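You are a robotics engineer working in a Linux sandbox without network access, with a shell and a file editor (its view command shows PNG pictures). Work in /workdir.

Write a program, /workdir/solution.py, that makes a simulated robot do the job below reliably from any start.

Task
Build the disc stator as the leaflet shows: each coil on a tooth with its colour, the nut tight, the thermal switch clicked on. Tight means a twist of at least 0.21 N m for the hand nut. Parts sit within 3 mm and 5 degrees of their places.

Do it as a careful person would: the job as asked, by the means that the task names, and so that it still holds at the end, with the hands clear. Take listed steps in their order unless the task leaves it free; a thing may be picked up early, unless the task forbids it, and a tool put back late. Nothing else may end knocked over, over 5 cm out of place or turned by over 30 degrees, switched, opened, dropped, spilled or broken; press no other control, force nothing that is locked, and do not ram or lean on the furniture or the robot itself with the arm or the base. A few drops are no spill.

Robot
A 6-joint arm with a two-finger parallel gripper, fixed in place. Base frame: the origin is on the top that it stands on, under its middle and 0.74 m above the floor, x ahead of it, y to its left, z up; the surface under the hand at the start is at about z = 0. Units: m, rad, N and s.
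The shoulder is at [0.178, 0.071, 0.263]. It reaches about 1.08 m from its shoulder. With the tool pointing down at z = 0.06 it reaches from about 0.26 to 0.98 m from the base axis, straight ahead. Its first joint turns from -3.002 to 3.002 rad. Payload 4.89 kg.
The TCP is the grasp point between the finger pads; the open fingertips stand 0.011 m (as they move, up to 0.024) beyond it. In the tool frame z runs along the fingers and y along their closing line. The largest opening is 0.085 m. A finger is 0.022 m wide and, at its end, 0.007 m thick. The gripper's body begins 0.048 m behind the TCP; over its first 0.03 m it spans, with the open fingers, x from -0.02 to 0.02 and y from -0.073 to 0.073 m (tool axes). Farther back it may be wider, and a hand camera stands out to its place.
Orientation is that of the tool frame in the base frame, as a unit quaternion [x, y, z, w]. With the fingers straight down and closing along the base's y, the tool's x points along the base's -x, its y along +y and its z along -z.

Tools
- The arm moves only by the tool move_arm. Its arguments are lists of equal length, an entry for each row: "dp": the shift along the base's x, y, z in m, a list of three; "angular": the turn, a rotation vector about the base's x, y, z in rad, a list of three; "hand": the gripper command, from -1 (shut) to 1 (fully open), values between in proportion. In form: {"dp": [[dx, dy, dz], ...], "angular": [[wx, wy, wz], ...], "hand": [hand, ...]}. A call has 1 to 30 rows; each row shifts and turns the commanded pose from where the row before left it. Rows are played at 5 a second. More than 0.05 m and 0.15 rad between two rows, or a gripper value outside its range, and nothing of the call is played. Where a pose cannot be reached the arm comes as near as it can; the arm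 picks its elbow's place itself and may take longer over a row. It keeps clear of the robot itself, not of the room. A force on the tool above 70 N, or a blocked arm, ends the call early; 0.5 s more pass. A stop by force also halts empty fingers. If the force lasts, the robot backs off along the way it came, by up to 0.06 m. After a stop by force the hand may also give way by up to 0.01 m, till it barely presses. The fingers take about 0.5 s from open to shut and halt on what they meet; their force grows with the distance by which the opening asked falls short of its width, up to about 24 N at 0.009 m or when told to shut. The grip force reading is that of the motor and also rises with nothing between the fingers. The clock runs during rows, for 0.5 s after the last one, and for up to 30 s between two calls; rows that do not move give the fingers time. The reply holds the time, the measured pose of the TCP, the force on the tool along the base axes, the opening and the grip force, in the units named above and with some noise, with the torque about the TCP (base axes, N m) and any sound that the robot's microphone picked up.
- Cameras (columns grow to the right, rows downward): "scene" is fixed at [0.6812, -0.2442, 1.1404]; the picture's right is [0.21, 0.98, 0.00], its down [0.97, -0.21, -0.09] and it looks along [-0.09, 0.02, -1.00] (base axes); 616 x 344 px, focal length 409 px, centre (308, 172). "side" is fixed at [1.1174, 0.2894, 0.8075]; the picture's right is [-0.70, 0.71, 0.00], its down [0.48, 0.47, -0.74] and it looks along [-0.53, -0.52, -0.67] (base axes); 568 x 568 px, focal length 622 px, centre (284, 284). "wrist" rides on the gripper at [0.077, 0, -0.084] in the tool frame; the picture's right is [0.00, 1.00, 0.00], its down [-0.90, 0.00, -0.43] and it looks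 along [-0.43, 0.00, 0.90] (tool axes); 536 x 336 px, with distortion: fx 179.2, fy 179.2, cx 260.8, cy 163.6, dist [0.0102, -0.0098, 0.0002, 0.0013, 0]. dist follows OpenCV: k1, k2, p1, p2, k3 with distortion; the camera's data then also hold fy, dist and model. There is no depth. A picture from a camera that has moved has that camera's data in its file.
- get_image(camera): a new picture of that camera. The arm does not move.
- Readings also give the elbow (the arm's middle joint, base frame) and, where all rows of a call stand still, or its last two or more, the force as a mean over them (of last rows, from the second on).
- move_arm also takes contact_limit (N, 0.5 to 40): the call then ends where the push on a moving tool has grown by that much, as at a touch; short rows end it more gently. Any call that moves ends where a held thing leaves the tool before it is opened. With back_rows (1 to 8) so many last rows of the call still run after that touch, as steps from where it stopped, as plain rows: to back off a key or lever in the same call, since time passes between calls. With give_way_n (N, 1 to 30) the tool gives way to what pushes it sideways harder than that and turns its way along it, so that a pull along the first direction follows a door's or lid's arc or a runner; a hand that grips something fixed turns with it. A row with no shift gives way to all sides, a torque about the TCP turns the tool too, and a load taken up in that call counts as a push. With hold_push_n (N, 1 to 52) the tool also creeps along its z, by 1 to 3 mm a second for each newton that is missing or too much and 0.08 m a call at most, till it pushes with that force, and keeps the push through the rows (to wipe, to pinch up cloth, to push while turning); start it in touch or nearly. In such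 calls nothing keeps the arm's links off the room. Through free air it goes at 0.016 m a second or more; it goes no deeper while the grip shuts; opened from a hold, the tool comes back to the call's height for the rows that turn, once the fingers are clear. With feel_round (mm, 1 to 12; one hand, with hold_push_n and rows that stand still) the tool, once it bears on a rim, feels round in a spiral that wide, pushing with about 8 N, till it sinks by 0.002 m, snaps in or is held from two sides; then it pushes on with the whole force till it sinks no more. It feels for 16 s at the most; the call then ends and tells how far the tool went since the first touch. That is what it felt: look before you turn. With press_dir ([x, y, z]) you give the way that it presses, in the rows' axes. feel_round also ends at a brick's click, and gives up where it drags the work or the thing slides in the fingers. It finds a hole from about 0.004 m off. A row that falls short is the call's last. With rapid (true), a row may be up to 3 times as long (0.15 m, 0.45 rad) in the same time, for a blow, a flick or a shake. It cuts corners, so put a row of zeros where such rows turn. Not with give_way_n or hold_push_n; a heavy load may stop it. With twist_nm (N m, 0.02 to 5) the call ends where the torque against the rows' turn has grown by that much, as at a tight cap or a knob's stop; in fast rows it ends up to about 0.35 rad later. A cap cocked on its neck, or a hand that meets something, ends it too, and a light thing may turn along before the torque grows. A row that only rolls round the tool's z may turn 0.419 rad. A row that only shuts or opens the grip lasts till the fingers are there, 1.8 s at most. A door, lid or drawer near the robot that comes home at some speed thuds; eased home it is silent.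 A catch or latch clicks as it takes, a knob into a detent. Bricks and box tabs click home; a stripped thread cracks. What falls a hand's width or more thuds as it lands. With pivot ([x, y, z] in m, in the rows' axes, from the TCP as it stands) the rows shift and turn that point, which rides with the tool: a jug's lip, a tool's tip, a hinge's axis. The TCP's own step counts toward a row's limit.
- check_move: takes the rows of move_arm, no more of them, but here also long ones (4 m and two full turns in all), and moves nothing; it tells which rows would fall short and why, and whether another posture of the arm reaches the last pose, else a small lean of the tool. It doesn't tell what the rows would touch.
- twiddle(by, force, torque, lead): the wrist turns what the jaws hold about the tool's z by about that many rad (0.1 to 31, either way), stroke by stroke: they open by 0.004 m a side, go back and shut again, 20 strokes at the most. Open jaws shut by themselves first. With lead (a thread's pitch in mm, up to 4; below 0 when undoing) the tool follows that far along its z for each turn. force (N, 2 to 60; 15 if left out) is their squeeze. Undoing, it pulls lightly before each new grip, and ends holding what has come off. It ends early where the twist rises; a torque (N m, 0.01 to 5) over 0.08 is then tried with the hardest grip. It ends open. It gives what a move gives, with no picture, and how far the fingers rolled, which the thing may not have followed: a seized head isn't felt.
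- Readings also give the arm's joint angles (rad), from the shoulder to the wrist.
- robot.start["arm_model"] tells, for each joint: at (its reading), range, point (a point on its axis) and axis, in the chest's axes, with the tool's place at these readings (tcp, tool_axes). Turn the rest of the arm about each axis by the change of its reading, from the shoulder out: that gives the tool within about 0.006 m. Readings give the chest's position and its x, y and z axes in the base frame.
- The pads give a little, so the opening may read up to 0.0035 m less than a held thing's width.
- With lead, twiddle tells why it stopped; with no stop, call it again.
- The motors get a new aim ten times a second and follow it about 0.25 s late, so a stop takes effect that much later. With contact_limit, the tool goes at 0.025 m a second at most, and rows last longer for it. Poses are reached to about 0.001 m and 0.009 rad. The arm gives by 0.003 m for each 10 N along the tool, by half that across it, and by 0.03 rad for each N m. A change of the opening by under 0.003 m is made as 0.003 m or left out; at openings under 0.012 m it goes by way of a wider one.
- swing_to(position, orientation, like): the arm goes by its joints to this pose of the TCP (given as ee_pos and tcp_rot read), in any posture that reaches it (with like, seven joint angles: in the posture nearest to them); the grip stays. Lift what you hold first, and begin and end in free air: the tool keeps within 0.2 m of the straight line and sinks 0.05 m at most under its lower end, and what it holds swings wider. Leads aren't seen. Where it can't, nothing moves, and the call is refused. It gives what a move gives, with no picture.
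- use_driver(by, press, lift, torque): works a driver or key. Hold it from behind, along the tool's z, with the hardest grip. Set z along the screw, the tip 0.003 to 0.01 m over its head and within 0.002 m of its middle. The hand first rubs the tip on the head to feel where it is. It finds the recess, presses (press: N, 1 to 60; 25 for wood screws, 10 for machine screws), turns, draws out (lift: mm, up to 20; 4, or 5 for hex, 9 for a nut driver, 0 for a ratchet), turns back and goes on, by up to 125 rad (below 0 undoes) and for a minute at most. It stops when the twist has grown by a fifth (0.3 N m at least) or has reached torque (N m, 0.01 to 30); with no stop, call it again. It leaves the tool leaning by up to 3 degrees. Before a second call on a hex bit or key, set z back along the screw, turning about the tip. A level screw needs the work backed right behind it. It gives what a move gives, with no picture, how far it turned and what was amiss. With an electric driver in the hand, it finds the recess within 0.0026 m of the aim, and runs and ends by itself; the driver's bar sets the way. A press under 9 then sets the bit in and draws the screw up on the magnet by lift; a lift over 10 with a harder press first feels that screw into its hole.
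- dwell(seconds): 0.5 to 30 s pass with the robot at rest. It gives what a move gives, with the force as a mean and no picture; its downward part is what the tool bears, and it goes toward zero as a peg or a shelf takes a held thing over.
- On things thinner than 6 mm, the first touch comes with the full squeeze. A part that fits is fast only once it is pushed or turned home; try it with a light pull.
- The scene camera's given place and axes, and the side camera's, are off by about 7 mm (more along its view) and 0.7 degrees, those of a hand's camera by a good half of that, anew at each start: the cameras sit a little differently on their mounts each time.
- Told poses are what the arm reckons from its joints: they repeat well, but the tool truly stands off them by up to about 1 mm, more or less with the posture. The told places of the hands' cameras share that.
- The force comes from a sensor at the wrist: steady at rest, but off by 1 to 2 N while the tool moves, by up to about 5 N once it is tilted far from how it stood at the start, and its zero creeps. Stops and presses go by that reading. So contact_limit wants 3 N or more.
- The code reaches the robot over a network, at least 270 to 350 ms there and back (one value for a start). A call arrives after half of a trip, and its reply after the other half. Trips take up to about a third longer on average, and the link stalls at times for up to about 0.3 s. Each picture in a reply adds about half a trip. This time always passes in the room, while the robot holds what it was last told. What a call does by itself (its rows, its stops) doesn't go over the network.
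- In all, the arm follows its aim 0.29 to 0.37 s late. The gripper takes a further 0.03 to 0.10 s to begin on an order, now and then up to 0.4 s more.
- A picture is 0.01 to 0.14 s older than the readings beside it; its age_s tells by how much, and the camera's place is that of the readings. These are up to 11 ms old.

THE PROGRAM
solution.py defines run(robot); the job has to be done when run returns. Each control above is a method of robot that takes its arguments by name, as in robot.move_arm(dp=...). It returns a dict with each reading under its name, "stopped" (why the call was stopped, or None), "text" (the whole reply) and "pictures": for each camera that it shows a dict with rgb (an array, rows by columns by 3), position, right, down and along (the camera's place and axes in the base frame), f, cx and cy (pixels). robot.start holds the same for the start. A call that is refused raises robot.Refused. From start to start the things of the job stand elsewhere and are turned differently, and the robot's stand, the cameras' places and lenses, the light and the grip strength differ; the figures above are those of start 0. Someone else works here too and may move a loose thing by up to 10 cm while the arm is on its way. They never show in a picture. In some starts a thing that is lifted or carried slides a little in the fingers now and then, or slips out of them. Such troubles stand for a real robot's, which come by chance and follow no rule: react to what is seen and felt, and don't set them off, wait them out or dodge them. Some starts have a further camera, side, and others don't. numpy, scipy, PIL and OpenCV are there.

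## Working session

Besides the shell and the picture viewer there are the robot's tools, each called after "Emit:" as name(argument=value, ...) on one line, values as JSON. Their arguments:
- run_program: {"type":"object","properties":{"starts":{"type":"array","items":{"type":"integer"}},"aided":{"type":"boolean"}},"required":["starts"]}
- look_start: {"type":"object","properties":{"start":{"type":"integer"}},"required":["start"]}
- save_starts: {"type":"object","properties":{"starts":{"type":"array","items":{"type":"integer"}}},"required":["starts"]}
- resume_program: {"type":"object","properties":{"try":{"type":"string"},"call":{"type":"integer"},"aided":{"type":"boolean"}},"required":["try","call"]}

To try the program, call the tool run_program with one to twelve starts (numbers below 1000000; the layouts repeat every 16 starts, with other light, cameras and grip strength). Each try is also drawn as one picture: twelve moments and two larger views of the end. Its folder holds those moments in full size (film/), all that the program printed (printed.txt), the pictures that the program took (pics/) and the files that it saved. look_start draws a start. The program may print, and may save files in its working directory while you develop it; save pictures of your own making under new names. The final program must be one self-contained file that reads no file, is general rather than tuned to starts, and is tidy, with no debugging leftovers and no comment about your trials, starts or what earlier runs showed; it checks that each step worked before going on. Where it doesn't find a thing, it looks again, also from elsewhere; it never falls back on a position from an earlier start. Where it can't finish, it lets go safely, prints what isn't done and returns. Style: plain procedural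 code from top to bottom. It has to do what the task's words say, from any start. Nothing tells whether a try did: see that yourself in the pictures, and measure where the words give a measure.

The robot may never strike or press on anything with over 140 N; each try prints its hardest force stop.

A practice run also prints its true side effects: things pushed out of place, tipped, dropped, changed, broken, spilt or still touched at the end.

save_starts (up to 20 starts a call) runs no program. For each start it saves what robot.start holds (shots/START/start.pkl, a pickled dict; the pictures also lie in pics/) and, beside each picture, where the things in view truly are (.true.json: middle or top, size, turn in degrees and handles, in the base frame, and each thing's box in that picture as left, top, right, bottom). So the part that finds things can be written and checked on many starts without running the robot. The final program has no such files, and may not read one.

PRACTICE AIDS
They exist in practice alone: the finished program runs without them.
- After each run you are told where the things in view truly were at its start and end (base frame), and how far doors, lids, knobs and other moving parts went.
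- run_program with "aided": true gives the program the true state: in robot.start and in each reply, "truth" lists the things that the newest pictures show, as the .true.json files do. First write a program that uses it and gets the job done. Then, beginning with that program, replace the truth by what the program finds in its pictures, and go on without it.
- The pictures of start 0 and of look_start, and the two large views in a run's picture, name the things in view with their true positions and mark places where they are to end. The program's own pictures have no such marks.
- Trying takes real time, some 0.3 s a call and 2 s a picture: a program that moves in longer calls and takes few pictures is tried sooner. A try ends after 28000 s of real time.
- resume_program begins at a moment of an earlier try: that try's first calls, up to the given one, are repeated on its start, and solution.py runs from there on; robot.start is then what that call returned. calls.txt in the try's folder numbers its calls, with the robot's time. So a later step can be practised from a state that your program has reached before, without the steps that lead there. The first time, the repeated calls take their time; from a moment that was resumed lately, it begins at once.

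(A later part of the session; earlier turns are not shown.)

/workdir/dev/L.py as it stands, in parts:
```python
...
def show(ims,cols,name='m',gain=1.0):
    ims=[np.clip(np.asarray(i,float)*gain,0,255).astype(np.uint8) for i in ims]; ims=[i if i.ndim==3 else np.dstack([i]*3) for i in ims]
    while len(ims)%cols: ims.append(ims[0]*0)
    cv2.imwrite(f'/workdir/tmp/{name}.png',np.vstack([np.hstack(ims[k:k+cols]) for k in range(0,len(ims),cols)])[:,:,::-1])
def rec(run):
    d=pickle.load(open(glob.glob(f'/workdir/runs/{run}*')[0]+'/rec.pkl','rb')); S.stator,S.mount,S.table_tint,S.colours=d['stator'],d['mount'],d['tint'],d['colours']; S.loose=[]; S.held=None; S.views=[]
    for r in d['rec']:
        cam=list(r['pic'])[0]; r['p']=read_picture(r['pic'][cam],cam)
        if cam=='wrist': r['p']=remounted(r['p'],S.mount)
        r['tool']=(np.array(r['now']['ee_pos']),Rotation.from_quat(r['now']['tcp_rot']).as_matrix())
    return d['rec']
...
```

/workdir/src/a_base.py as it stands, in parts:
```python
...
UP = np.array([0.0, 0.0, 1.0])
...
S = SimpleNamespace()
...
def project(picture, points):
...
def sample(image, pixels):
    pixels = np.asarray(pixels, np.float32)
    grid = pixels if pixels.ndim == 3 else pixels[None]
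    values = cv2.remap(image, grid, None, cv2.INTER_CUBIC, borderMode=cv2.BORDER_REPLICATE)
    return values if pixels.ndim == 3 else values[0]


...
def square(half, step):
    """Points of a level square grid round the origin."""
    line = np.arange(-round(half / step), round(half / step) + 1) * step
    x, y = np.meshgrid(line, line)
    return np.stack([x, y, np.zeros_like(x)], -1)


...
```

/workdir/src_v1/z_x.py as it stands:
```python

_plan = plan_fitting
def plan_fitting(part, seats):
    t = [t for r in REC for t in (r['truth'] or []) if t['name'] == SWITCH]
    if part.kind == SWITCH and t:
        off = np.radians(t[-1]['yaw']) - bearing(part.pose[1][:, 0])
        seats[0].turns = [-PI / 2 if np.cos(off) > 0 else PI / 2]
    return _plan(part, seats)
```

```bash
cd /workdir; cat src/c_stator.py src/d_parts.py
```

```text
# ---------------------------------------------------------------- the stator

def on_stator(x, y, z):
    return S.stator[0] + S.stator[1] @ [x, y, z]


def dot_places(centre, yaw):
    return np.array([[centre[0], centre[1], TOOTH_TOP] + DOT_RING * heading(yaw + angle) for angle in TOOTH_ANGLES])


def spot_stator(picture):
    """Score and pose of the best ring of nine coloured dots; the holder lies in the gap that faces a plate's edge."""
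    step = 0.0025
    points = square(0.9, step) + [0.3, -0.1, TOOTH_TOP]
    pixels = project(picture, points)
    rgb = sample(picture.rgb, pixels)
    colour = rgb / (np.abs(cv2.blur(rgb, (41, 41))) + 4)
    colour = np.linalg.norm(colour - colour.mean(2, keepdims=True), axis=2) * in_view(picture, pixels)
    colour = np.minimum(colour, 0.5)
    patch = square(0.08, step)
    disc = np.float32(np.linalg.norm(patch, axis=2) < 0.08)
    mean, mean_square = (cv2.filter2D(image, -1, disc / disc.sum()) for image in (colour, colour ** 2))
    spread = np.sqrt(np.maximum(mean_square - mean ** 2, 0) + 0.02 ** 2) * np.sqrt(disc.sum())
    rings = []
    for phase in np.arange(10) * 2 * PI / 90:
        gaps = np.linalg.norm(patch[:, :, None, :2] - dot_places(STILL, phase)[:, :2], axis=3).min(2)
        template = np.exp(-(gaps / DOT_RADIUS) ** 4)
        template = np.float32((template - (template * disc).sum() / disc.sum()) * disc)
        scores = cv2.filter2D(colour, -1, template / np.linalg.norm(template)) / spread
        rings.append((scores.max(), points.reshape(-1, 3)[scores.argmax()] * [1, 1, 0], phase))
    score, centre, phase = max(rings, key=lambda ring: ring[0])

    def plate_contrast(yaw):
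        rim = np.vstack([np.linspace([1, -1, 0], [1, 1, 0], 21) @ turn((yaw + k * PI / 2) * UP).T for k in range(4)])
        pixels = [project(picture, centre + PLATE_TOP * UP + (PLATE_HALF + gap) * rim) for gap in (-0.006, 0.007)]
        inside, outside = (sample(picture.rgb, side)[:, 1] for side in pixels)
        return np.sum((outside - inside) / (np.abs(outside + inside) + 8) * in_view(picture, pixels[1]))

    return score, (centre, turn(max(phase + np.arange(9) * 2 * PI / 9, key=plate_contrast) * UP))


def dot_pixel(picture, place):
    """Where the middle of the coloured dot near a place shows in the picture, or None."""
    patch = square(0.011, 0.0005)
    for _ in range(4):
        pixels = project(picture, place + patch)
        colour = np.ptp(sample(picture.rgb, pixels), axis=2)
        low, high = np.percentile(colour, [25, 92])
        if high - low < 10 or not in_view(picture, pixels).all():
            return None
        weight = np.clip(2 * (colour - low) / (high - low) - 0.5, 0, 1) * (np.linalg.norm(patch, axis=2) < 0.011)
        place = place + np.average(patch.reshape(-1, 3), axis=0, weights=weight.ravel())
    radius = 0.0005 * np.sqrt(weight.sum() / PI)
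    return project(picture, place) if abs(radius - DOT_RADIUS) < 0.0015 else None


def calibrate(pictures):
    """Fits the stator's pose and the wrist camera's mount to the dots; returns the share of dots that agree."""
    guess = np.array([*S.stator[0][:2], bearing(S.stator[1][:, 0]), 0, 0, 0, 0, 0, 0])

    def misses(values):
        shown = np.array([project(remounted(picture, values[3:]), dot_places(values, values[2]))
                          for picture in pictures])
        return np.concatenate([np.nan_to_num(shown - found).ravel(), values[3:] / 0.03])

    for _ in range(3):
        found = np.full((len(pictures), 9, 2), np.nan)
        for view, picture in enumerate(pictures):
            for tooth, place in enumerate(dot_places(guess, guess[2])):
                pixel = dot_pixel(remounted(picture, guess[3:]), place)
                if pixel is not None:
                    found[view, tooth] = pixel
        guess = least_squares(misses, guess, loss="soft_l1", f_scale=0.5).x
    S.stator, S.mount = (np.array([*guess[:2], 0]), turn(guess[2] * UP)), guess[3:]
    errors = np.linalg.norm(misses(guess)[:-6].reshape(found.shape), axis=2)
    return np.mean((errors < 1) & ~np.isnan(found[..., 0]))


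def tints_at(pictures, points):
    """The median tint of each group of points, over the pictures that show them."""
    tints = []
    for picture in pictures:
        pixels = project(picture, points)
        tints.append(np.where(in_view(picture, pixels)[..., None], tint(sample(picture.rgb, pixels)), np.nan))
    return np.nanmedian(np.concatenate(tints, axis=1), axis=1)


def find_stator():
    """Finds the stator, sets the wrist camera right on its dots, and reads the colour of each tooth."""
    for attempt in range(6):
        S.mount = np.zeros(6)
        score, pose = max((spot_stator(take_picture(camera)) for camera in ("scene", "wrist")), key=lambda s: s[0])
        if score < 0.55:
            posture = posture_of((np.array([*here()[0][:2], 0.42]), here()[1]))
            glide(pose_of(posture), pose_of(posture + [0.3 * (attempt + 1) * (-1) ** attempt, 0, 0, 0, 0, 0]))
            continue
        S.stator = pose
        score, pose = spot_stator(look_at(on_stator(0, 0, TOOTH_TOP), 0.3))
        if score < 0.55:
            continue
        S.stator = pose
        outwards = bearing(pose[0] - SHOULDER)
        pictures = [look_at(on_stator(0, 0, TOOTH_TOP), distance, outwards + yaw, pitch) for distance, yaw, pitch in
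                    ((0.26, 1.0, 0.0), (0.17, 1.8, 0.1), (0.2, 2.6, -0.15), (0.16, 3.4, 0.2), (0.24, 4.2, 0.3),
                     (0.18, 5.0, 0.0))]
        if calibrate(pictures) < 0.6:
            continue
        pictures = [remounted(picture, S.mount) for picture in pictures]
        ring = np.array([[on_stator(*0.17 * heading(angle)) for angle in np.linspace(-2, 2, 60)]])
        S.table_tint = tints_at(pictures, ring)[0]
        dots = dot_places(S.stator[0], bearing(S.stator[1][:, 0]))[:, None] + square(0.002, 0.002).reshape(-1, 3)
        S.colours = [max(COILS, key=lambda coil: np.dot(dot, TINTS[coil]) / np.linalg.norm(TINTS[coil]))
                     for dot in tints_at(pictures, dots) - S.table_tint]
        if all(S.colours.count(coil) == 3 for coil in COILS):
            return
    raise Unfinished("the stator was not found")


# ---------------------------------------------------------------- seeing the parts

def edges(points, normals, contrast):
    """Rows of point, normal and the colour weights that fall by about one across the edge, along the normal."""
    return np.hstack([points, normals, np.tile(contrast, (len(points), 1))])


def circle(radius, height, contrast, count=32):
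    normals = np.array([heading(angle) for angle in np.arange(count) * 2 * PI / count])
    return edges(radius * normals + height * UP, normals, contrast)


def polygon(corners, offset, contrast):
    """The sides of a counter-clockwise polygon round the origin, moved outwards by an offset."""
    sides = []
    for a, b in zip(corners, np.roll(corners, -1, axis=0)):
        normal = np.cross(b - a, UP) / np.linalg.norm(b - a)
        sides.append(edges(np.linspace(a, b, 12)[1:-1] + offset * normal, np.tile(normal, (10, 1)), contrast))
    return np.vstack(sides)


def hull_of(kind):
    """Points round both faces of a part, about its middle."""
    x, y, z = np.array(SIZES[kind]) / 2
    if kind in COILS:
        rim = polygon(COIL_HOLE, COIL_WALL, STILL)[:, :3]
    elif kind == SWITCH:
        rim = np.array([[-x, y, 0], [-x, -y, 0], [x, -y, 0], [x, y, 0]])
    else:
        rim = circle(x, 0.0, STILL)[:, :3]
    return np.vstack([rim + z * UP, rim - z * UP])


def depth_of(kind, axes):
    """How far a part with these axes reaches below its middle."""
    return -(hull_of(kind) @ axes[2]).min()


def on_side(axes):
    return abs(axes[2, 2]) < 0.5


def silhouette(kind, axes, sight):
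    points = hull_of(kind) @ axes.T
    flat = points[:, :2] - points[:, 2:] * sight[:2] / sight[2]
    order = cv2.convexHull(np.float32(flat * 1000), returnPoints=False).ravel()
    order = np.append(order, order[0])
    steps = np.diff(flat[order], axis=0)
    lengths = np.append(0, np.cumsum(np.linalg.norm(steps, axis=1)))
    marks = (np.arange(48) + 0.5) / 48 * lengths[-1]
    normals = [heading(bearing(steps[k]) - PI / 2) for k in np.searchsorted(lengths, marks) - 1]
    return edges(np.column_stack([np.interp(marks, lengths, line) for line in points[order].T]), normals,
                 CONTRASTS[kind])


def outline(kind, axes, sight):
    """The edges by which a part is known, about its middle, when it lies with these axes and is seen along sight."""
    top, contrast = SIZES[kind][2] / 2, np.array(CONTRASTS[kind])
    if kind != SWITCH and on_side(axes):
        return silhouette(kind, axes, sight)
    if kind in COILS:
        hole = COIL_HOLE + top * UP
        rows = np.vstack([polygon(hole, COIL_WALL, contrast), polygon(hole, 0.0, -contrast)])
    elif kind == BOARD:
        rings = [circle(radius, 0.003 - top, contrast * side, 12)
                 for radius, side in ((0.0288, -1), (0.0326, 1), (0.0368, -1), (0.0406, 1))]
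        rows = np.vstack([circle(0.0448, 0.003 - top, -contrast - 0.25, 64)] + rings)
    elif kind == SWITCH:
        order = np.roll([0, 1, 2], 2 - np.argmax(np.abs(axes[2])))
        x, y, top = np.array(SIZES[kind])[order] / 2
        axes = axes[:, order] * ([1, 1, 1] if axes[2, order[2]] > 0 else [1, -1, -1])
        rows = polygon(np.array([[-x, y, top], [-x, -y, top], [x, -y, top], [x, y, top]]), 0.0, contrast)
        facing = rows[:, 3:6] @ axes.T @ sight < -0.1 * np.linalg.norm(sight)
        rows = np.vstack([rows, rows[facing] * [1, 1, -1, 1, 1, 1, 0.5, 0.5, 0.5]])
    else:
        hole = -contrast / 2 - 0.5 if kind == NUT else [-0.8, -0.8, -0.8]
        rows = np.vstack([circle(SIZES[kind][0] / 2 - 0.0005, top, contrast), circle(0.0052, top, hole, 16)])
    return np.hstack([rows[:, :3] @ axes.T, rows[:, 3:6] @ axes.T, rows[:, 6:]])


def is_table(tints):
    return (np.abs(tints[..., 1] - tints[..., 0]) < 0.07) & (np.abs(tints.sum(-1)) < 0.12)


def balanced(picture):
    """The picture with its colours scaled so that the bare table is about (1, 1, 1)."""
    rgb = picture.rgb / np.float32(np.exp([S.table_tint[0], 0, S.table_tint[1]]))
    tints = tint(cv2.GaussianBlur(rgb, (0, 0), 1.2))
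    green = rgb[:picture.rows, :, 1]
    table = green[is_table(tints[:picture.rows]) & (green > np.median(green) / 2)]
    level = np.median(table) if table.size > 2000 else np.percentile(green, 85)
    return SimpleNamespace(**{**vars(picture), "rgb": rgb / np.float32(level), "tints": tints})


def table_share(picture, points):
    """The share of some points at which the picture shows bare table."""
    pixels = project(picture, points)
    return np.mean(is_table(sample(picture.tints, pixels)) & in_view(picture, pixels))


def search(picture, kind, pose, half, most=1):
    """Likely poses of a part within a square round a pose, at its height and with any turn about the upright."""
    sight = pose[0] - picture.position
    step = max(0.001, 0.9 * np.linalg.norm(sight) / picture.focal[0])
    reach = int((spread_of(kind) + 0.01) / step) + 3
    level = np.median(outline(kind, pose[1], sight)[:, 2])
    grid = square(half + reach * step, step) + pose[0]
    plan = cv2.GaussianBlur(sample(picture.rgb, project(picture, grid + level * UP)), (0, 0), 0.6)
    yaws = np.arange(30 if kind in COILS else 15 if kind == SWITCH or on_side(pose[1]) else 1) * PI / 15
    scores = []
    for yaw in yaws:
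        rows = outline(kind, turn(yaw * UP) @ pose[1], sight)
        flat = rows[:, :2] + (level - rows[:, 2:3]) * sight[:2] / sight[2]
        template = np.zeros((2 * reach + 1, 2 * reach + 1, 3), np.float32)
        for side in (-1, 1):
            x, y = np.rint(flat / step + 1.1 * side * rows[:, 3:5]).clip(-reach, reach).astype(int).T + reach
            np.add.at(template, (y, x), -side * rows[:, 6:] / len(rows))
        scores.append(cv2.matchTemplate(plan, template, cv2.TM_CCORR))
    best, which = np.max(scores, axis=0), np.argmax(scores, axis=0)
    peaks = np.argwhere((best == cv2.dilate(best, np.ones((reach // 2, reach // 2)))) & (best > 0.15))
    peaks = sorted(peaks, key=lambda peak: -best[tuple(peak)])[:most]
    return [(grid[y + reach, x + reach], turn(yaws[which[y, x]] * UP) @ pose[1]) for y, x in peaks]


def refine(pictures, kind, pose, freedom):
    """Fits a part's outline to the edges in some pictures; returns the pose and the share of the outline found."""
    outlines = [outline(kind, pose[1], pose[0] - picture.position) for picture in pictures]
    sources = np.repeat(np.arange(len(pictures)), [len(rows) for rows in outlines])
    freedom = np.array(freedom) * [1, 1, 1, 1, 1, kind not in ROUND or on_side(pose[1])]
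    contrasts, offsets = np.vstack(outlines)[:, None, 6:], np.arange(-16, 17) / 4

    def moved(values):
        return pose[0] + (values * freedom)[:3], turn((values * freedom)[3:])

    def shown(values, outwards=0.0):
        position, rotation = moved(values)
        return np.vstack([project(picture, position + (rows[:, :3] + outwards * rows[:, 3:6]) @ rotation.T)
                          for picture, rows in zip(pictures, outlines)])

    def misses(values):
        return np.append(((shown(values) - found) * normals).sum(1) * strong, 0.3 * values)

    values = np.zeros(6)
    for nearness in (4.0, 2.5, 1.5):
        pixels = shown(values)
        normals = shown(values, 0.0005) - pixels
        normals /= np.linalg.norm(normals, axis=1, keepdims=True) + 1e-9
        lines = pixels[:, None] + offsets[:, None] * normals[:, None]
        profile = np.vstack([sample(picture.rgb, lines[sources == k]) for k, picture in enumerate(pictures)])
        profile = (profile * contrasts).sum(2)
        fall = profile[:, :-8] - profile[:, 8:]
        peak = (fall * np.exp(-0.5 * (offsets[4:-4] / nearness) ** 2)).argmax(1)
        strength = fall[np.arange(len(fall)), peak]
        weight = np.maximum(fall - 0.6 * strength[:, None], 1e-9) * (np.abs(np.arange(25) - peak[:, None]) <= 5)
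        found = pixels + normals * ((weight @ offsets[4:-4]) / weight.sum(1))[:, None]
        strong = strength > 0.2
        values = least_squares(misses, values, loss="soft_l1", f_scale=0.4, max_nfev=12).x
    position, rotation = moved(values)
    slack = 0.5 + 0.0003 * pictures[0].focal[0] / np.linalg.norm(position - pictures[0].position)
    there = strong & (np.abs(misses(values)[:-6]) < slack)
    return (position, rotation @ pose[1]), there.sum() / (40 * len(pictures) if kind == SWITCH else len(there))


def face_points(kind, pose):
    """Points on a part's upper face, just inside its outline."""
    rows = outline(kind, pose[1], -UP)[:64 if kind == BOARD else 32 if kind in ROUND else 40]
    return pose[0] + rows[:, :3] - 0.003 * rows[:, 3:6]


def has_its_colour(picture, kind, pose):
    seen = np.median(sample(picture.tints, project(picture, face_points(kind, pose))), axis=0)
    return np.linalg.norm(seen - TINTS[kind]) < 0.04 + 0.55 * np.linalg.norm(TINTS[kind])


def resting_poses(kind, place, toppled=False):
    """The ways in which a part lies on the table at a place, as it was laid out or also after toppling."""
    ways = [np.eye(3)]
    if kind == SWITCH or toppled and kind != BOARD:
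        rolls = (0, PI, 1.92) if kind in COILS else (0, PI / 2) if kind == SWITCH else (0,)
        ways += [turn([0, PI / 2, 0]) @ turn(roll * UP) for roll in rolls]
    return [(np.array([*place[:2], depth_of(kind, axes)]), axes) for axes in ways]


def loose_part(kind, pose, quality=1.0, sharpness=0.0, is_flat=True):
    return SimpleNamespace(kind=kind, pose=pose, top=pose[0][2] + depth_of(kind, pose[1]), quality=quality,
                           sharpness=sharpness, is_flat=is_flat, is_read=False)


def parts_in(picture, kind, place, half):
    """The parts of a kind that the picture shows on the table, within a square round a place; best first."""
    parts = []
    for rest in resting_poses(kind, place):
        for pose in search(picture, kind, rest, half, most=40):
            ring = pose[0] + circle(spread_of(kind) + 0.012, 0.0, STILL)[:, :3]
            if table_share(picture, ring) > 0.4 and has_its_colour(picture, kind, pose):
                pose, quality = refine([picture], kind, pose, ON_TABLE)
                sharpness = quality / np.sqrt(np.linalg.norm(pose[0] - picture.position))
                if quality > (0.8 if kind == SWITCH else 0.5 if kind == BOARD else 0.6):
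                    parts.append(loose_part(kind, pose, quality, sharpness))
    return sorted(parts, key=lambda part: -part.quality)


def fit_anyhow(pictures, kind, place):
    """The pose and quality of a part that may lie raised, aslant or on its side, where the first picture shows it."""
    ray, fits = place - pictures[0].position, []
    for rest, axes in resting_poses(kind, place, toppled=True):
        for lift in np.arange(0, 0.056, 0.007):
            guess = place + ray * (rest[2] + lift - place[2]) / ray[2], axes
            for position, turned in search(pictures[0], kind, guess, 0.015):
                leans = [STILL] + [0.4 * heading(angle) for angle in np.arange(6) * PI / 3 if lift]
                fits += [refine(pictures, kind, (position, turn(lean) @ turned), ANYHOW) for lean in leans]
    for _ in range(3):
        fits = [refine(pictures, kind, pose, ANYHOW) for pose, _ in sorted(fits, key=lambda fit: -fit[1])[:8]]
    return max(fits, key=lambda fit: fit[1], default=(None, 0.0))
```

```bash
cd /workdir; cat src/e_find.py src/f_handle.py
```

```text
# ---------------------------------------------------------------- keeping track of the loose parts

def forget(part):
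    S.loose = [other for other in S.loose if other is not part]
    S.last_seen = part.pose[0] * [1, 1, 0]


def note_parts(picture, place, half):
    """Brings the list of loose parts up to date within a square; where two finds overlap the larger counts."""
    picture = balanced(picture)
    S.views = S.views[-40:] + [picture]
    S.loose = [part for part in S.loose if table_share(picture, face_points(part.kind, part.pose)) < 0.8]
    for kind in SIZES:
        for part in parts_in(picture, kind, place, half):
            overlap = [apart(other.pose[0], part.pose[0]) < 0.7 * (spread_of(kind) + spread_of(other.kind))
                       for other in S.loose]
            if all((spread_of(kind), part.sharpness) > (spread_of(other.kind), other.sharpness)
                   for other, clash in zip(S.loose, overlap) if clash):
                S.loose = [other for other, clash in zip(S.loose, overlap) if not clash] + [part]
    log('parts', [(p.kind[:6], p.pose[0], round(p.quality, 2)) for p in S.loose if apart(p.pose[0], place) < half])


def known(kind):
    return [part for part in S.loose if part.kind == kind]


def is_accounted_for(kind, place):
    taken = [part.pose[0] for part in known(kind)] + [seat.pose[0] for seat in S.filled]
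    return any(apart(place, other) < 0.008 and abs(place[2] - other[2]) < 0.012 for other in taken)


def examine(kind, place):
    """Looks at a place from three sides, and notes a part of this kind there, however it lies."""
    pictures = [balanced(look_at(place, 0.2, yaw, 0.1)) for yaw in (0.0, 2.1, 4.2)]
    pose, quality = fit_anyhow(pictures, kind, place)
    log('examine', kind, place, pose and (pose[0], pose[1][:, 2]), quality, pose and [has_its_colour(p, kind, pose) for p in pictures])
    if quality > 0.5 and sum(has_its_colour(picture, kind, pose) for picture in pictures) > 1:
        if not is_accounted_for(kind, pose[0]):
            S.loose = [part for part in S.loose if part.is_flat or apart(part.pose[0], pose[0]) > 0.02]
            S.loose.append(loose_part(kind, pose, quality, np.inf, is_flat=False))


def odd_places(picture, kind, place, half):
    """Places where the picture hints at a part that does not lie flat on the table; the likeliest first."""
    hints = []
    for rest in resting_poses(kind, place, toppled=True):
        for lift in (0.0, 0.012, 0.024, 0.048):
            for pose in search(picture, kind, shifted(rest, lift * UP), half, most=15):
                if has_its_colour(picture, kind, pose) and room_at(pose[0][None], S.stator)[0] > 0:
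                    pose, quality = refine([picture], kind, pose, ANYHOW)
                    hints.append((quality, pose[0]))
    places = []
    for quality, hint in sorted(hints, key=lambda hint: -hint[0]):
        if quality > 0.45 and all(apart(hint, other) > 0.025 for other in places):
            places.append(hint)
            log('hint', kind, hint, quality, is_accounted_for(kind, hint))
    return [hint for hint in places if not is_accounted_for(kind, hint)]


def overview():
    """Views that together show the table round the stator: the place looked at, the distance and the yaw."""
    places = [(0.12, 0.3), (-0.1, 0.3), (-0.14, 0), (-0.1, -0.3), (0.12, -0.3), (0.12, 0)]
    return [(on_stator(x, y, 0), 0.36, None) for x, y in places]


def survey(views):
    for place, distance, yaw in views:
        note_parts(look_at(place, distance, yaw), place, 0.85 * distance)


def look_for(kind, count):
    """Searches until so many loose parts of a kind are known: first where one was last seen, then everywhere."""
    views = [(S.last_seen, distance, yaw) for distance, yaw in ((0.28, None), (0.22, 0.0), (0.22, 2.1), (0.22, 4.2))
             if S.last_seen is not None] + [(place, distance, 0.0) for place, distance, _ in overview()]
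    views += [(on_stator(x, side * y, 0), 0.25, yaw) for yaw in (None, 2.5)
              for x, side in ((0.28, 1), (0.07, -1), (-0.14, 1)) for y in np.arange(-2, 3) * 0.24]
    for place, distance, yaw in views:
        if len(known(kind)) < count:
            survey([(place, distance, yaw)])
        if len(known(kind)) < count and distance < 0.3:
            for hint in odd_places(S.views[-1], kind, place, 0.85 * distance)[:2]:
                if len(known(kind)) < count:
                    examine(kind, hint)
    if len(known(kind)) < count:
        raise Unfinished(f"a {kind} was not found")


def follow(part, picture):
    """Corrects a part's pose from a close picture; false if the picture does not show it there."""
    picture, pose = balanced(picture), part.pose
    for _ in range(2):
        pose, quality = refine([picture], part.kind, pose, ON_TABLE)
    log('follow', part.kind, pose[0], pose[0] - part.pose[0], turn_between(part.pose[1], pose[1])[2], quality)
    least = 0.45 if not part.is_flat else 0.76 if part.kind in COILS else 0.62
    if quality < least or not has_its_colour(picture, part.kind, pose):
        return False
    part.pose = pose
    return True


def confirm(part, picture):
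    """Follows a part in a picture or, as shadows and reflections may hide it, in a few from elsewhere."""
    for pitch in (0.25, -0.2, None):
        if follow(part, picture):
            return
        is_gone = table_share(balanced(picture), face_points(part.kind, part.pose)) > 0.8
        if pitch is None or is_gone:
            break
        picture = look_at(part.pose[0], 0.22, pitch=pitch)
    forget(part)
    if not is_gone:
        examine(part.kind, part.pose[0])
    raise Setback(f"the {part.kind} is not as it was seen before")


def end_darkness(picture, pose, end):
    """How much darker the middle of one end of the switch is than its rim."""
    face = np.array([[x, y, end * SIZES[SWITCH][2] / 2] for x in (-0.003, 0, 0.003, -0.0088, 0.0088)
                     for y in (-0.001, 0, 0.001)])
    green = sample(picture.rgb, project(picture, pose[0] + face @ pose[1].T))[:, 1]
    return 1 - green[:9].mean() / green[9:].mean()


def read_switch(part):
    """Makes sure how the switch lies, and turns its pose so that the socket is at the end against z."""
    picture = balanced(look_at(part.pose[0], 0.17, pitch=0.25))
    seen = parts_in(picture, SWITCH, part.pose[0], 0.02)
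    if not seen:
        forget(part)
        raise Setback("the thermal switch is not where it was seen")
    part.pose, darkness = seen[0].pose, {}
    for end in (1, -1):
        normal = end * part.pose[1][:, 2]
        for yaw, pitch in ((bearing(normal), -0.4), (bearing(-normal), 0.85)):
            if abs(normal[2]) < 0.5 and end not in darkness:
                picture = look_at(part.pose[0], 0.17, yaw, pitch)
                follow(part, picture)
            sight = picture.position - part.pose[0]
            if normal @ sight > 0.4 * np.linalg.norm(sight):
                darkness[end] = end_darkness(picture, part.pose, end) - 0.15
    log('switch', part.pose, darkness)
    if not darkness:
        raise Setback("neither end of the thermal switch could be seen")
    if darkness.get(1, 0) > darkness.get(-1, 0):
        part.pose = part.pose[0], part.pose[1] @ turn([PI, 0, 0])
    part.is_read = True


# ---------------------------------------------------------------- picking up and putting down

def grips_on(part):
    """Where the fingers can close on a part: the middle, the direction and the width of each grip."""
    position, axes = part.pose
    if part.kind == SWITCH:
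        return [(position, bearing(axes[:, k]), SIZES[SWITCH][k]) for k in range(3) if abs(axes[2, k]) < 0.6]
    if on_side(axes):
        return [(position, bearing(axes[:, 2]) + angle, SIZES[part.kind][k]) for angle, k in ((PI / 2, 1), (0, 2))]
    if part.kind in COILS:
        return [(position + axes @ [x, side * y, 0], bearing(axes[:, 0]) + side * angle, width)
                for x, y, angle, width in COIL_GRIPS for side in ((1, -1) if angle else (1,))]
    return [(position, angle, 0.034 if part.kind == BUSH else 0.032) for angle in np.arange(12) * PI / 12]


def grasps_on(part, grips, pitches, tip_height):
    """Tool poses for some grips, in the part's frame, with the fingertips so high above the part's foot."""
    grasps = []
    foot = depth_of(part.kind, part.pose[1]) if on_side(part.pose[1]) else SIZES[part.kind][2] / 2
    for middle, direction, width in grips:
        for yaw in (direction + PI / 2, direction - PI / 2):
            for pitch in pitches:
                axes = tool_axes(yaw, pitch)
                tip = middle + 0.008 * np.sin(pitch) * heading(yaw)
                tip[2] += tip_height - foot + 0.011 * abs(np.sin(pitch))
                pose = backed((tip, axes), tip_length(width))
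                cost = sum(strain(backed(pose, back), width + GRIP_PLAY, part) for back in (0, 0.05, LOOK_BACK))
                grasps.append(SimpleNamespace(pose=compose(invert(part.pose), pose), width=width, pitch=pitch,
                                              cost=cost + 0.3 * pitch ** 2 + effort(pose) + 0.3 * (width > 0.05)))
    return [grasp for grasp in grasps if grasp.cost < np.inf]


def can_grasp(part, grasp):
    pose = compose(part.pose, grasp.pose)
    return within_reach(backed(pose, LOOK_BACK), pose)


def plan_fitting(part, seats):
    """The easiest upright grasp that also suits one of the seats, and that seat; or None."""
    if part.pose[1][2, 2] < 0.9 or not part.is_flat:
        return None
    options = []
    grips = grips_on(part)[:1] if part.kind in COILS + (SWITCH,) else grips_on(part)
    grasps = {height: grasps_on(part, grips, [0.0], height) for height in {seat.tip_height for seat in seats}}
    for seat in seats:
        for grasp in grasps[seat.tip_height]:
            for yaw in seat.turns:
                pose = seat.pose[0], turn(yaw * UP) @ seat.pose[1]
                tool = compose(pose, grasp.pose)
                cost = sum(strain(backed(tool, back), grasp.width + GRIP_PLAY, S.stator) for back in (0, 0.07))
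                options.append((grasp.cost + cost + 0.01 * abs(posture_of(tool)[5]), grasp, pose))
    for cost, grasp, pose in sorted(options, key=lambda option: option[0])[:4]:
        tool = compose(pose, grasp.pose)
        if cost < 0.6 and can_grasp(part, grasp) and within_reach(backed(tool, 0.07), tool):
            return grasp, pose
    return None


def ways_to_shift(part):
    """Grasps for moving a part elsewhere, easiest first, each with the axes that the part is to have there."""
    options = []
    pitches = np.radians([-45, -40, -30, -20, -10, 0, 10, 20, 30, 40, 45, 50, 55])
    heights = (0.006,) if part.kind == BOARD else (0.003,) if part.is_flat else (0.004, 0.011)
    for grasp in sum((grasps_on(part, grips_on(part), pitches, height) for height in heights), []):
        closing = part.pose[1] @ grasp.pose[1][:, 1]
        for tilt in (0, PI / 2, -PI / 2):
            axes = turn(tilt * closing) @ part.pose[1]
            upright = axes[2, 2] if part.kind == SWITCH else abs(axes[2, 2])
            gain = upright > min(part.pose[1][2, 2] + 0.5, 0.7)
            if -0.8 < grasp.pitch + tilt < 1.0 and (gain or tilt == 0):
                options.append((grasp.cost + (0 if gain else 1), grasp, axes))
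    return sorted(options, key=lambda option: option[0])[:15]


def pick(part, grasp, rest):
    """Looks at a part once more from above the grasp, takes it and lifts it."""
    set_opening(grasp.width + GRIP_PLAY)
    travel(backed(compose(part.pose, grasp.pose), LOOK_BACK))
    confirm(part, take_picture())
    pose = compose(part.pose, grasp.pose)
    if np.linalg.norm(here()[0] - backed(pose, LOOK_BACK)[0]) > 0.02:
        travel(backed(pose, LOOK_BACK))
    glide(backed(pose, 0.035))
    settle(backed(pose, 0.035))
    if not feel_to(pose):
        set_opening(0.0)
    forget(part)
    log('grip', part.kind, S.now["opening"], here()[0] - pose[0])
    if abs(S.now["opening"] - grasp.width) > (0.004 if grasp.width < 0.05 and part.is_flat else 0.012):
        let_go(grasp.width + GRIP_PLAY)
        raise Setback(f"the fingers did not close on the {part.kind}")
    position, axes = compose(invert(here()), part.pose)
    position[1] = invert(grasp.pose)[0][1]
    S.held = SimpleNamespace(kind=part.kind, width=S.now["opening"], pose=(position, axes), rest=rest)
    glide(backed(pose, 0.06))


def let_go(opening):
    """Opens the fingers and draws them back."""
    S.held = None
    set_opening(opening)
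    play(*rows_through([backed(here(), 0.06)]))


def free_spots(kind):
    """Bare places on the table that the upright hand reaches with ease, the handiest first."""
    disc = square(0.05, 0.0125).reshape(-1, 3)
    spots = []
    for x in np.arange(-0.12, 0.33, 0.03):
        for y in np.arange(-0.42, 0.43, 0.03):
            spot = on_stator(x, y, 0.0)
            room = room_at(spot[None] + 0.01 * UP)[0] - spread_of(kind)
            if 0.38 < apart(spot, SHOULDER) < 0.8 and bearing(spot - SHOULDER) > -1.35 and room > 0.025:
                if any(table_share(view, spot + disc) > 0.97 for view in S.views):
                    spots.append((apart(spot, here()[0]) + 20 * max(0.07 - room, 0), spot))
    return [spot for _, spot in sorted(spots, key=lambda spot: spot[0])]


def put_down():
    """Sets the held part down on a free spot, lying as its entry rest tells, where it is easy to take again."""
    kind, options = S.held.kind, []
    for rank, spot in enumerate(free_spots(kind)[:50]):
        for yaw in np.arange(16) * PI / 8:
            axes = turn(yaw * UP) @ S.held.rest
            pose = spot + depth_of(kind, axes) * UP, axes
            tool = tool_for(pose)
            cost = sum(strain(backed(tool, back), S.held.width + GRIP_PLAY, floor=-0.004) for back in (0, 0.06))
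            askew = np.sin(bearing(axes[:, 0]) - bearing(spot - SHOULDER)) ** 2
            options.append((cost + 0.1 * askew + effort(tool) + 0.003 * rank, tool, pose))
    for cost, tool, pose in sorted(options, key=lambda option: option[0])[:150]:
        part = loose_part(kind, pose)
        handy = abs(pose[1][2, 2]) > 0.7 or any(way[0] < 0.8 for way in ways_to_shift(part))
        if cost < 4 and handy and within_reach(shifted(tool, 0.03 * UP), tool):
            travel(shifted(tool, 0.03 * UP))
            feel_to(shifted(tool, -0.004 * UP), 5)
            log('down', kind, pose[0], cost, here()[0] - tool[0])
            let_go(S.held.width + GRIP_PLAY)
            S.last_seen = pose[0] * [1, 1, 0]
            return
    raise Unfinished(f"there is no free spot for the {kind}")


def shift_aside(part):
    """Moves a part that lies awkwardly to a free spot, and stands it up; behind the post that takes a folded wrist."""
    ways = {}
    for S.wrist in (-1, 1):
        ways[S.wrist] = ways_to_shift(part)
    for side in sorted(ways, key=lambda side: ways[side][0][0] - 0.15 * side if ways[side] else np.inf):
        for cost, grasp, rest in ways[side]:
            if cost < 4:
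                fold_wrist(side)
                if can_grasp(part, grasp):
                    log('shift', part.kind, part.pose[0], side, cost, grasp.pitch, grasp.width)
                    pick(part, grasp, rest)
                    put_down()
                    fold_wrist(1)
                    return
    log('ways', [(side, [w[0] for w in ways[side][:3]]) for side in ways])
    raise Unfinished(f"a {part.kind} lies out of reach")


def fetch(kind, seats):
    """Takes a part so that it can go straight down on a seat, moving it first if need be; returns where it goes."""
    for _ in range(5):
        look_for(kind, len(seats))
        parts = sorted(known(kind), key=lambda part: -part.quality)[:len(seats)]
        part = min(parts, key=lambda part: apart(part.pose[0], S.stator[0]))
        if kind == SWITCH and part.is_flat and not part.is_read:
            read_switch(part)
        plan = plan_fitting(part, seats)
        if plan:
            pick(part, plan[0], part.pose[1])
            return plan[1]
        shift_aside(part)
    raise Setback(f"the {kind} could not be laid ready")
```

```bash
cd /workdir; cat src/g_fit.py src/z_log.py src/z_x.py; cat mk.sh dev/ed.py dev/sum.sh dev/L.py
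```

```text
# ---------------------------------------------------------------- fitting

def seats_for(kind):
    """Where parts of a kind belong, the turns in which they fit there, and how high to grip them for it."""
    def seat(radius, angle, foot, turns, tip_height):
        pose = on_stator(*(radius * heading(angle)[:2]), foot + SIZES[kind][2] / 2), turn(angle * UP) @ S.stator[1]
        return SimpleNamespace(pose=pose, turns=turns, tip_height=tip_height)

    if kind in COILS:
        return [seat(COIL_RING, angle, SEAT, [0.0], 0.013 if abs(np.cos(angle)) < 0.6 else 0.008)
                for angle, colour in zip(TOOTH_ANGLES, S.colours) if colour == kind]
    if kind == SWITCH:
        return [seat(TAB_RING, 0.0, SEAT, [PI / 2, -PI / 2], 0.008)]
    foot, tip_height = {BUSH: (SEAT, 0.009), BOARD: (BOARD_SEAT, 0.007), NUT: (NUT_SEAT, 0.003)}[kind]
    return [seat(0.0, 0.0, foot, np.arange(8) * PI / 4, tip_height)]


def is_seated(picture, kind, seat, lift=0.0):
    pose = seat.pose[0] + lift * UP, turn(seat.turns[0] * UP) @ seat.pose[1]
    found, quality = refine([picture], kind, pose, ON_SEAT)
    log('seated', kind, (found[0] - pose[0]) * 1000, quality, has_its_colour(picture, kind, pose))
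    return quality > 0.4 and apart(found[0], pose[0]) < 0.0025 and has_its_colour(picture, kind, pose)


def free_seats(kind):
    """The seats that still lack their part; the nut counts from the moment it is on the stud."""
    picture = balanced(look_at(on_stator(0.02, 0, TOOTH_TOP), 0.24, pitch=0.1))
    lifts = (NUT_TRAVEL, NUT_TRAVEL / 2, 0.0) if kind == NUT else (0.0,)
    seats = [(any(is_seated(picture, kind, seat, lift) for lift in lifts), seat) for seat in seats_for(kind)]
    S.filled = [seat for is_filled, seat in seats if is_filled]
    return [seat for is_filled, seat in seats if not is_filled]


def measure_slide():
    """Sees how far the held part has slid down between the fingers."""
    picture, expected = balanced(take_picture()), compose(here(), S.held.pose)
    seen, quality = max((refine([picture], S.held.kind, shifted(expected, -slide * UP), IN_HAND)
                         for slide in (0.0, 0.004, 0.008, 0.012)), key=lambda fit: fit[1])
    log('held', S.held.kind, (seen[0] - expected[0]) * 1000, quality)
    if quality > 0.25 and expected[0][2] - seen[0][2] > 0.0015:
        S.held.pose = compose(invert(here()), shifted(expected, (seen[0] - expected[0]) * UP))
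    return quality > 0.25


def tool_for(pose):
    """The tool pose that puts the held part at a pose."""
    return compose(pose, invert(S.held.pose))


def height_over(pose):
    return here()[0][2] - tool_for(pose)[0][2]


def bring_over(pose, height):
    """Carries the held part so high above a pose."""
    travel(shifted(tool_for(pose), height * UP))
    if not measure_slide():
        raise Setback(f"the {S.held.kind} has moved in the fingers")
    settle(shifted(tool_for(pose), height * UP))


def lower_to(pose, force=6):
    """Lowers the held part straight down until it bears, or to just below a pose."""
    feel_to(shifted(here(), -(height_over(pose) + 0.005) * UP), force)
    log('lower', S.held.kind, (here()[0] - tool_for(pose)[0]) * 1000, S.now["force"])


def press(force, **options):
    play([STILL] * 10, [STILL] * 10, hold_push_n=force, **options)


def slide_on(kind, pose):
    """Lowers a coil over its tooth, or the bush or the board over the stud."""
    entry = (TOOTH_TOP if kind in COILS else STUD_TOP) - pose[0][2] + SIZES[kind][2] / 2
    bring_over(pose, entry + 0.012)
    lower_to(pose)
    if height_over(pose) > 0.003:
        measure_slide()
    if height_over(pose) > 0.003:
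        press(9, feel_round=3)
        lower_to(pose)
        measure_slide()
    if height_over(pose) > 0.003:
        glide(shifted(here(), (entry + 0.012 - height_over(pose)) * UP))
        raise Setback(f"the {kind} did not go down")
    let_go(S.held.width + 0.009)


def start_nut(pose):
    """Sets the nut on the stud and turns it into the thread."""
    bring_over(pose, NUT_TRAVEL + 0.015)
    lower_to(pose, 5)
    if height_over(pose) > NUT_TRAVEL + 0.002:
        press(6, feel_round=2)
        measure_slide()
    if height_over(pose) > NUT_TRAVEL + 0.002:
        glide(shifted(here(), 0.02 * UP))
        raise Setback("the hand nut did not go on the stud")
    step = (ROLL_LIMIT - 0.1 - S.now["joint angles"][6]) / 15
    play([STILL] * 15, [-step * UP] * 15, hold_push_n=4)
    let_go(SIZES[NUT][0] + GRIP_PLAY)


def tighten_nut():
    """Runs the nut down until the wrist feels the twist, and then makes sure that it sits on the board."""
    width = SIZES[NUT][0]
    grip = on_stator(0, 0, NUT_SEAT + 0.0065 + tip_length(width)), tool_axes(posture_of(here())[0] + PI)
    set_opening(width + GRIP_PLAY)
    travel(backed(grip, 0.04))
    for twist in NUT_TWISTS:
        settle(grip)
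        stop = note(S.robot.twiddle(by=13, torque=twist, lead=THREAD_PITCH))["stopped"]
        log('twiddle', twist, stop, S.now["fingers rolled"], (here()[0] - grip[0]) * 1000)
        if stop:
            break
    let_go(width + GRIP_PLAY)
    if "twist" not in (stop or ""):
        raise Setback("the hand nut did not come tight")
    if not is_seated(balanced(look_at(on_stator(0, 0, NUT_SEAT), 0.2, pitch=-0.35)), NUT, seats_for(NUT)[0]):
        raise Setback("the hand nut is not down on the board")


def click_on_switch(pose):
    """Presses the switch home on its tab until it is heard to snap."""
    for force in (22, 32):
        bring_over(pose, 0.025)
        lower_to(pose, 5)
        if "snap" not in S.now["text"]:
            press(force, feel_round=2)
        log('pressed', (here()[0] - tool_for(pose)[0]) * 1000, S.now["force"], "snap" in S.now["text"])
        if "snap" in S.now["text"]:
            let_go(S.held.width + GRIP_PLAY)
            return
        glide(shifted(here(), 0.025 * UP))
    raise Setback("the thermal switch did not click on")


def fit_next(kind):
    """Fits one more part of a kind, unless the stator is seen to carry them all; true if it does."""
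    seats = free_seats(kind)
    if not seats:
        if kind == NUT:
            tighten_nut()
        return True
    pose = fetch(kind, seats)
    if kind == NUT:
        start_nut(pose)
    elif kind == SWITCH:
        click_on_switch(pose)
    else:
        slide_on(kind, pose)
    return False


def fit_all(kind):
    """Fits all parts of a kind, starting afresh with an empty hand after each setback."""
    for _ in range(16):
        try:
            if S.held is not None:
                put_down()
            fold_wrist(1)
            if fit_next(kind):
                return
        except Setback as setback:
            print(f"Trying again: {setback}.")
            log('SETBACK', setback)
    raise Unfinished(f"the {kind} could not be fitted")


def withdraw():
    """Sets down what is held and raises the hand."""
    with suppress(Unfinished, Setback, S.robot.Refused):
        if S.held is not None:
            put_down()
    with suppress(Setback, S.robot.Refused):
        if S.held is not None:
            feel_to(shifted(here(), -here()[0][2] * UP), 5)
            let_go(S.held.width + GRIP_PLAY)
        glide(shifted(here(), max(0.2 - here()[0][2], 0) * UP))


def run(robot):
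    S.robot, S.now, S.opening, S.wrist = robot, robot.start, FULL_OPENING, 1
    S.held, S.last_seen, S.loose, S.filled, S.views = None, None, [], [], []
    to_do = [*COILS, BUSH, BOARD, NUT, SWITCH]
    try:
        take_posture(posture_of(here()))
        find_stator()
        survey(overview())
        while to_do:
            fit_all(to_do[0])
            to_do.pop(0)
    except (Unfinished, Setback, robot.Refused) as reason:
        print(f"Stopped: {reason}. Not done: {', '.join(to_do)}.")
    else:
        print("The stator is built.")
    withdraw()


import pickle
np.set_printoptions(precision=4, suppress=True, linewidth=200)
LOG = open('log.txt', 'w'); REC = []; TRUTH = {}
def fmt(x):
    if isinstance(x, (float, np.floating)): return f'{x:.4g}'
    if isinstance(x, np.ndarray) and x.ndim == 1: return '[' + ' '.join(f'{v:.4f}'.rstrip('0') if abs(x).max() < 1.2 else f'{v:.2f}' for v in x) + ']'
    if isinstance(x, (list, tuple)): return '(' + ' '.join(fmt(v) for v in x) + ')'
    return str(x).replace('\n', '')
def log(*a):
    print(f"{S.now['clock']:.0f} c{Spy.n} p{len(REC)-1}", *[fmt(x) for x in a], file=LOG, flush=True)
class Spy:
    n = 0
    def __init__(self, r): self.r = r; self.start = r.start; self.Refused = r.Refused
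    def __getattr__(self, name):
        def call(**k):
            rep = getattr(self.r, name)(**k); Spy.n += 1
            if name == 'get_image':
                import inspect
                REC.append(dict(pic=rep['pictures'], truth=rep.get('truth'), now={a: b for a, b in S.now.items() if a not in ('pictures', 'truth')}, held=None if S.held is None else dict(vars(S.held)), by=[f.function for f in inspect.stack()[2:6]]))
            elif name == 'move_arm' and (rep['stopped'] and not any(o in k for o in ('contact_limit', 'twist_nm', 'hold_push_n')) or 'heard' in rep['text'] or 'out of reach' in rep['text']):
                log('!!', rep['stopped'], [l for l in rep['text'].split('\n') if 'heard' in l or 'reach' in l], np.array(rep['ee_pos']))
            elif name == 'check_move' and rep.get('would fall short'): log('short', str(rep['would fall short'])[:150])
            return rep
        return call
real_run = run
def run(robot):
    try:
        real_run(Spy(robot))
    finally:
        pickle.dump(dict(rec=REC, **{a: getattr(S, b, None) for a, b in (('stator', 'stator'), ('mount', 'mount'), ('tint', 'table_tint'), ('colours', 'colours'))}), open('rec.pkl', 'wb'))

import random
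DONE = {}
_fetch = fetch
def fetch(kind, seats):
    """dev only: mislays each kind of part on purpose, to exercise the recovery."""
    n = DONE[kind] = DONE.get(kind, 0) + 1
    rng = random.Random(hash((round(S.stator[0][0], 5), len(kind), n)))
    if n > 1 or kind not in KINDS: return _fetch(kind, seats)
    mode = rng.choice(MODES) if kind not in (BOARD, SWITCH) else 'edge'
    if mode == 'side':
        look_for(kind, len(seats))
        for part in sorted(known(kind), key=lambda p: abs(apart(p.pose[0], SHOULDER) - 0.6)):
            gs = sorted(grasps_on(part, grips_on(part), np.radians([-45, 45]), 0.003), key=lambda g: g.cost + 0.2 * rng.random())
            gs = [g for g in gs[:6] if g.cost < 1.5 and can_grasp(part, g)]
            if gs:
                g = gs[0]; closing = part.pose[1] @ g.pose[1][:, 1]
                pick(part, g, turn(-np.sign(g.pitch) * PI / 2 * closing) @ part.pose[1])
                real = globals()['ways_to_shift']; globals()['ways_to_shift'] = lambda p: [(0,)]
                try: put_down()
                finally: globals()['ways_to_shift'] = real
                break
    else:
        pose = _fetch(kind, seats)
        a = rng.uniform(-2.2, 2.2); r = rng.uniform(0.075, 0.135) / (max(abs(np.cos(a)), abs(np.sin(a))) ** 0.7)
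        spot = on_stator(r * np.cos(a), r * np.sin(a), (0.058 if kind != SWITCH and kind != NUT else 0.064) + SIZES[kind][2] / 2)
        travel(tool_for((spot, pose[1])))
        let_go(S.held.width + GRIP_PLAY); S.last_seen = spot * [1, 1, 0]
    t = [(t['centre'], t['tilt']) for c in ('side', 'scene') for t in S.robot.r.get_image(camera=c).get('truth', []) if t['name'] == kind and apart(t['centre'], S.last_seen) < 0.12]
    log('INJECT', kind, mode, S.last_seen, t[:len(t) // 2 + 1])
    raise Setback('injected')
KINDS = list(SIZES); MODES = ('side', 'edge')
#!/bin/bash
cd /workdir/src
if [ "$1" = final ]; then cat [a-h]_*.py | grep -v '^ *log(' > ../solution.py; else cat [a-h]_*.py z_log.py $1 > ../solution.py; fi
python3 -c "compile(open('/workdir/solution.py').read(),'s','exec')"; wc -l ../solution.py
def sub(f, a, b):
    f='/workdir/src/'+f+'.py'; s=open(f).read(); assert s.count(a)==1,(f,a,s.count(a)); open(f,'w').write(s.replace(a,b))
def cut(f, a, b, new):
    f='/workdir/src/'+f+'.py'; s=open(f).read(); i=s.index(a); j=s.index(b,i) if b else len(s); open(f,'w').write(s[:i]+new+s[j:])
#!/bin/bash
for d in /workdir/runs/$1*; do echo "== $(basename $d)"; grep -E "$2" $d/log.txt | cut -c1-${3:-200}; done
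import sys,pickle,time,glob; sys.path.insert(0,'../src')
def build(*names):
    src=''.join(open(f'/workdir/src/{n}.py').read() for n in names); g={'__name__':'sol'}; exec(compile(src,'sol','exec'),g); return g
G=build(*[f.split('/')[-1][:-3] for f in sorted(glob.glob('/workdir/src/[a-h]_*.py'))]); globals().update({k:v for k,v in G.items() if k!='__name__'})
np.set_printoptions(precision=3,suppress=True,linewidth=160)
RUNS=sorted(glob.glob('/workdir/runs/01[23]_*'))
S.wrist=1
def load(run):
    d=pickle.load(open(run+'/log.pkl','rb')); S.stator,S.mount,S.table_tint=d['stator'],d['mount'],d['tint']; S.loose=[]; S.held=None; out=[]; T={}
    for tag,r in d['log']:
        for t in r.get('truth',[]): T[t['name'],tuple(t['centre'])]=t
        if 'wrist' in r['pictures']: out.append((tag,remounted(read_picture(r['pictures']['wrist'],'wrist'),S.mount)))
    return out,list(T.values())
def show(ims,cols,name='m',gain=1.0):
    ims=[np.clip(np.asarray(i,float)*gain,0,255).astype(np.uint8) for i in ims]; ims=[i if i.ndim==3 else np.dstack([i]*3) for i in ims]
    while len(ims)%cols: ims.append(ims[0]*0)
    cv2.imwrite(f'/workdir/tmp/{name}.png',np.vstack([np.hstack(ims[k:k+cols]) for k in range(0,len(ims),cols)])[:,:,::-1])
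def rec(run):
    d=pickle.load(open(glob.glob(f'/workdir/runs/{run}*')[0]+'/rec.pkl','rb')); S.stator,S.mount,S.table_tint,S.colours=d['stator'],d['mount'],d['tint'],d['colours']; S.loose=[]; S.held=None; S.views=[]
    for r in d['rec']:
        cam=list(r['pic'])[0]; r['p']=read_picture(r['pic'][cam],cam)
        if cam=='wrist': r['p']=remounted(r['p'],S.mount)
        r['tool']=(np.array(r['now']['ee_pos']),Rotation.from_quat(r['now']['tcp_rot']).as_matrix())
    return d['rec']
def crop(p,centre,half=55,z=3,marks=(),gain=1.3):
    u=project(p,centre).round().astype(int); im=cv2.getRectSubPix(p.rgb*gain,(2*half+1,2*half+1),(float(u[0]),float(u[1]))); im=cv2.resize(im,None,fx=z,fy=z,interpolation=cv2.INTER_CUBIC)
    for pts,col in marks:
        for q in (project(p,pts)-u+half+0.5)*z-0.5: cv2.circle(im,(int(round(q[0])),int(round(q[1]))),1,col,-1)
    return im
```

```bash
cd /workdir/dev; cat > t1.py <<'E'
from L import *
R=rec('034_start58')
print([(i,r['by'][:3]) for i,r in enumerate(R[:24])])
ims=[]
for i in (4,6,15,18):
    p=R[i]['p']; g=square(0.15,0.0006)
    g=S.stator[0]+g@S.stator[1].T+0.022*UP
    ims.append(sample(p.rgb,project(p,g)))
show(ims,2,gain=1.3)
E
python3 t1.py
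```

```text
[(0, ['<genexpr>', 'find_stator', 'run']), (1, ['<genexpr>', 'find_stator', 'run']), (2, ['look_at', 'find_stator', 'run']), (3, ['look_at', 'find_stator', 'run']), (4, ['look_at', 'find_stator', 'run']), (5, ['look_at', 'find_stator', 'run']), (6, ['look_at', 'find_stator', 'run']), (7, ['look_at', 'find_stator', 'run']), (8, ['look_at', 'find_stator', 'run']), (9, ['look_at', 'survey', 'run']), (10, ['look_at', 'survey', 'run']), (11, ['look_at', 'survey', 'run']), (12, ['look_at', 'survey', 'run']), (13, ['look_at', 'survey', 'run']), (14, ['look_at', 'survey', 'run']), (15, ['look_at', 'free_seats', 'fit_next']), (16, ['pick', 'fetch', 'fetch']), (17, ['look_at', 'free_seats', 'fit_next']), (18, ['look_at', 'survey', 'look_for']), (19, ['look_at', 'examine', 'look_for']), (20, ['look_at', 'examine', 'look_for']), (21, ['look_at', 'examine', 'look_for'])]
```

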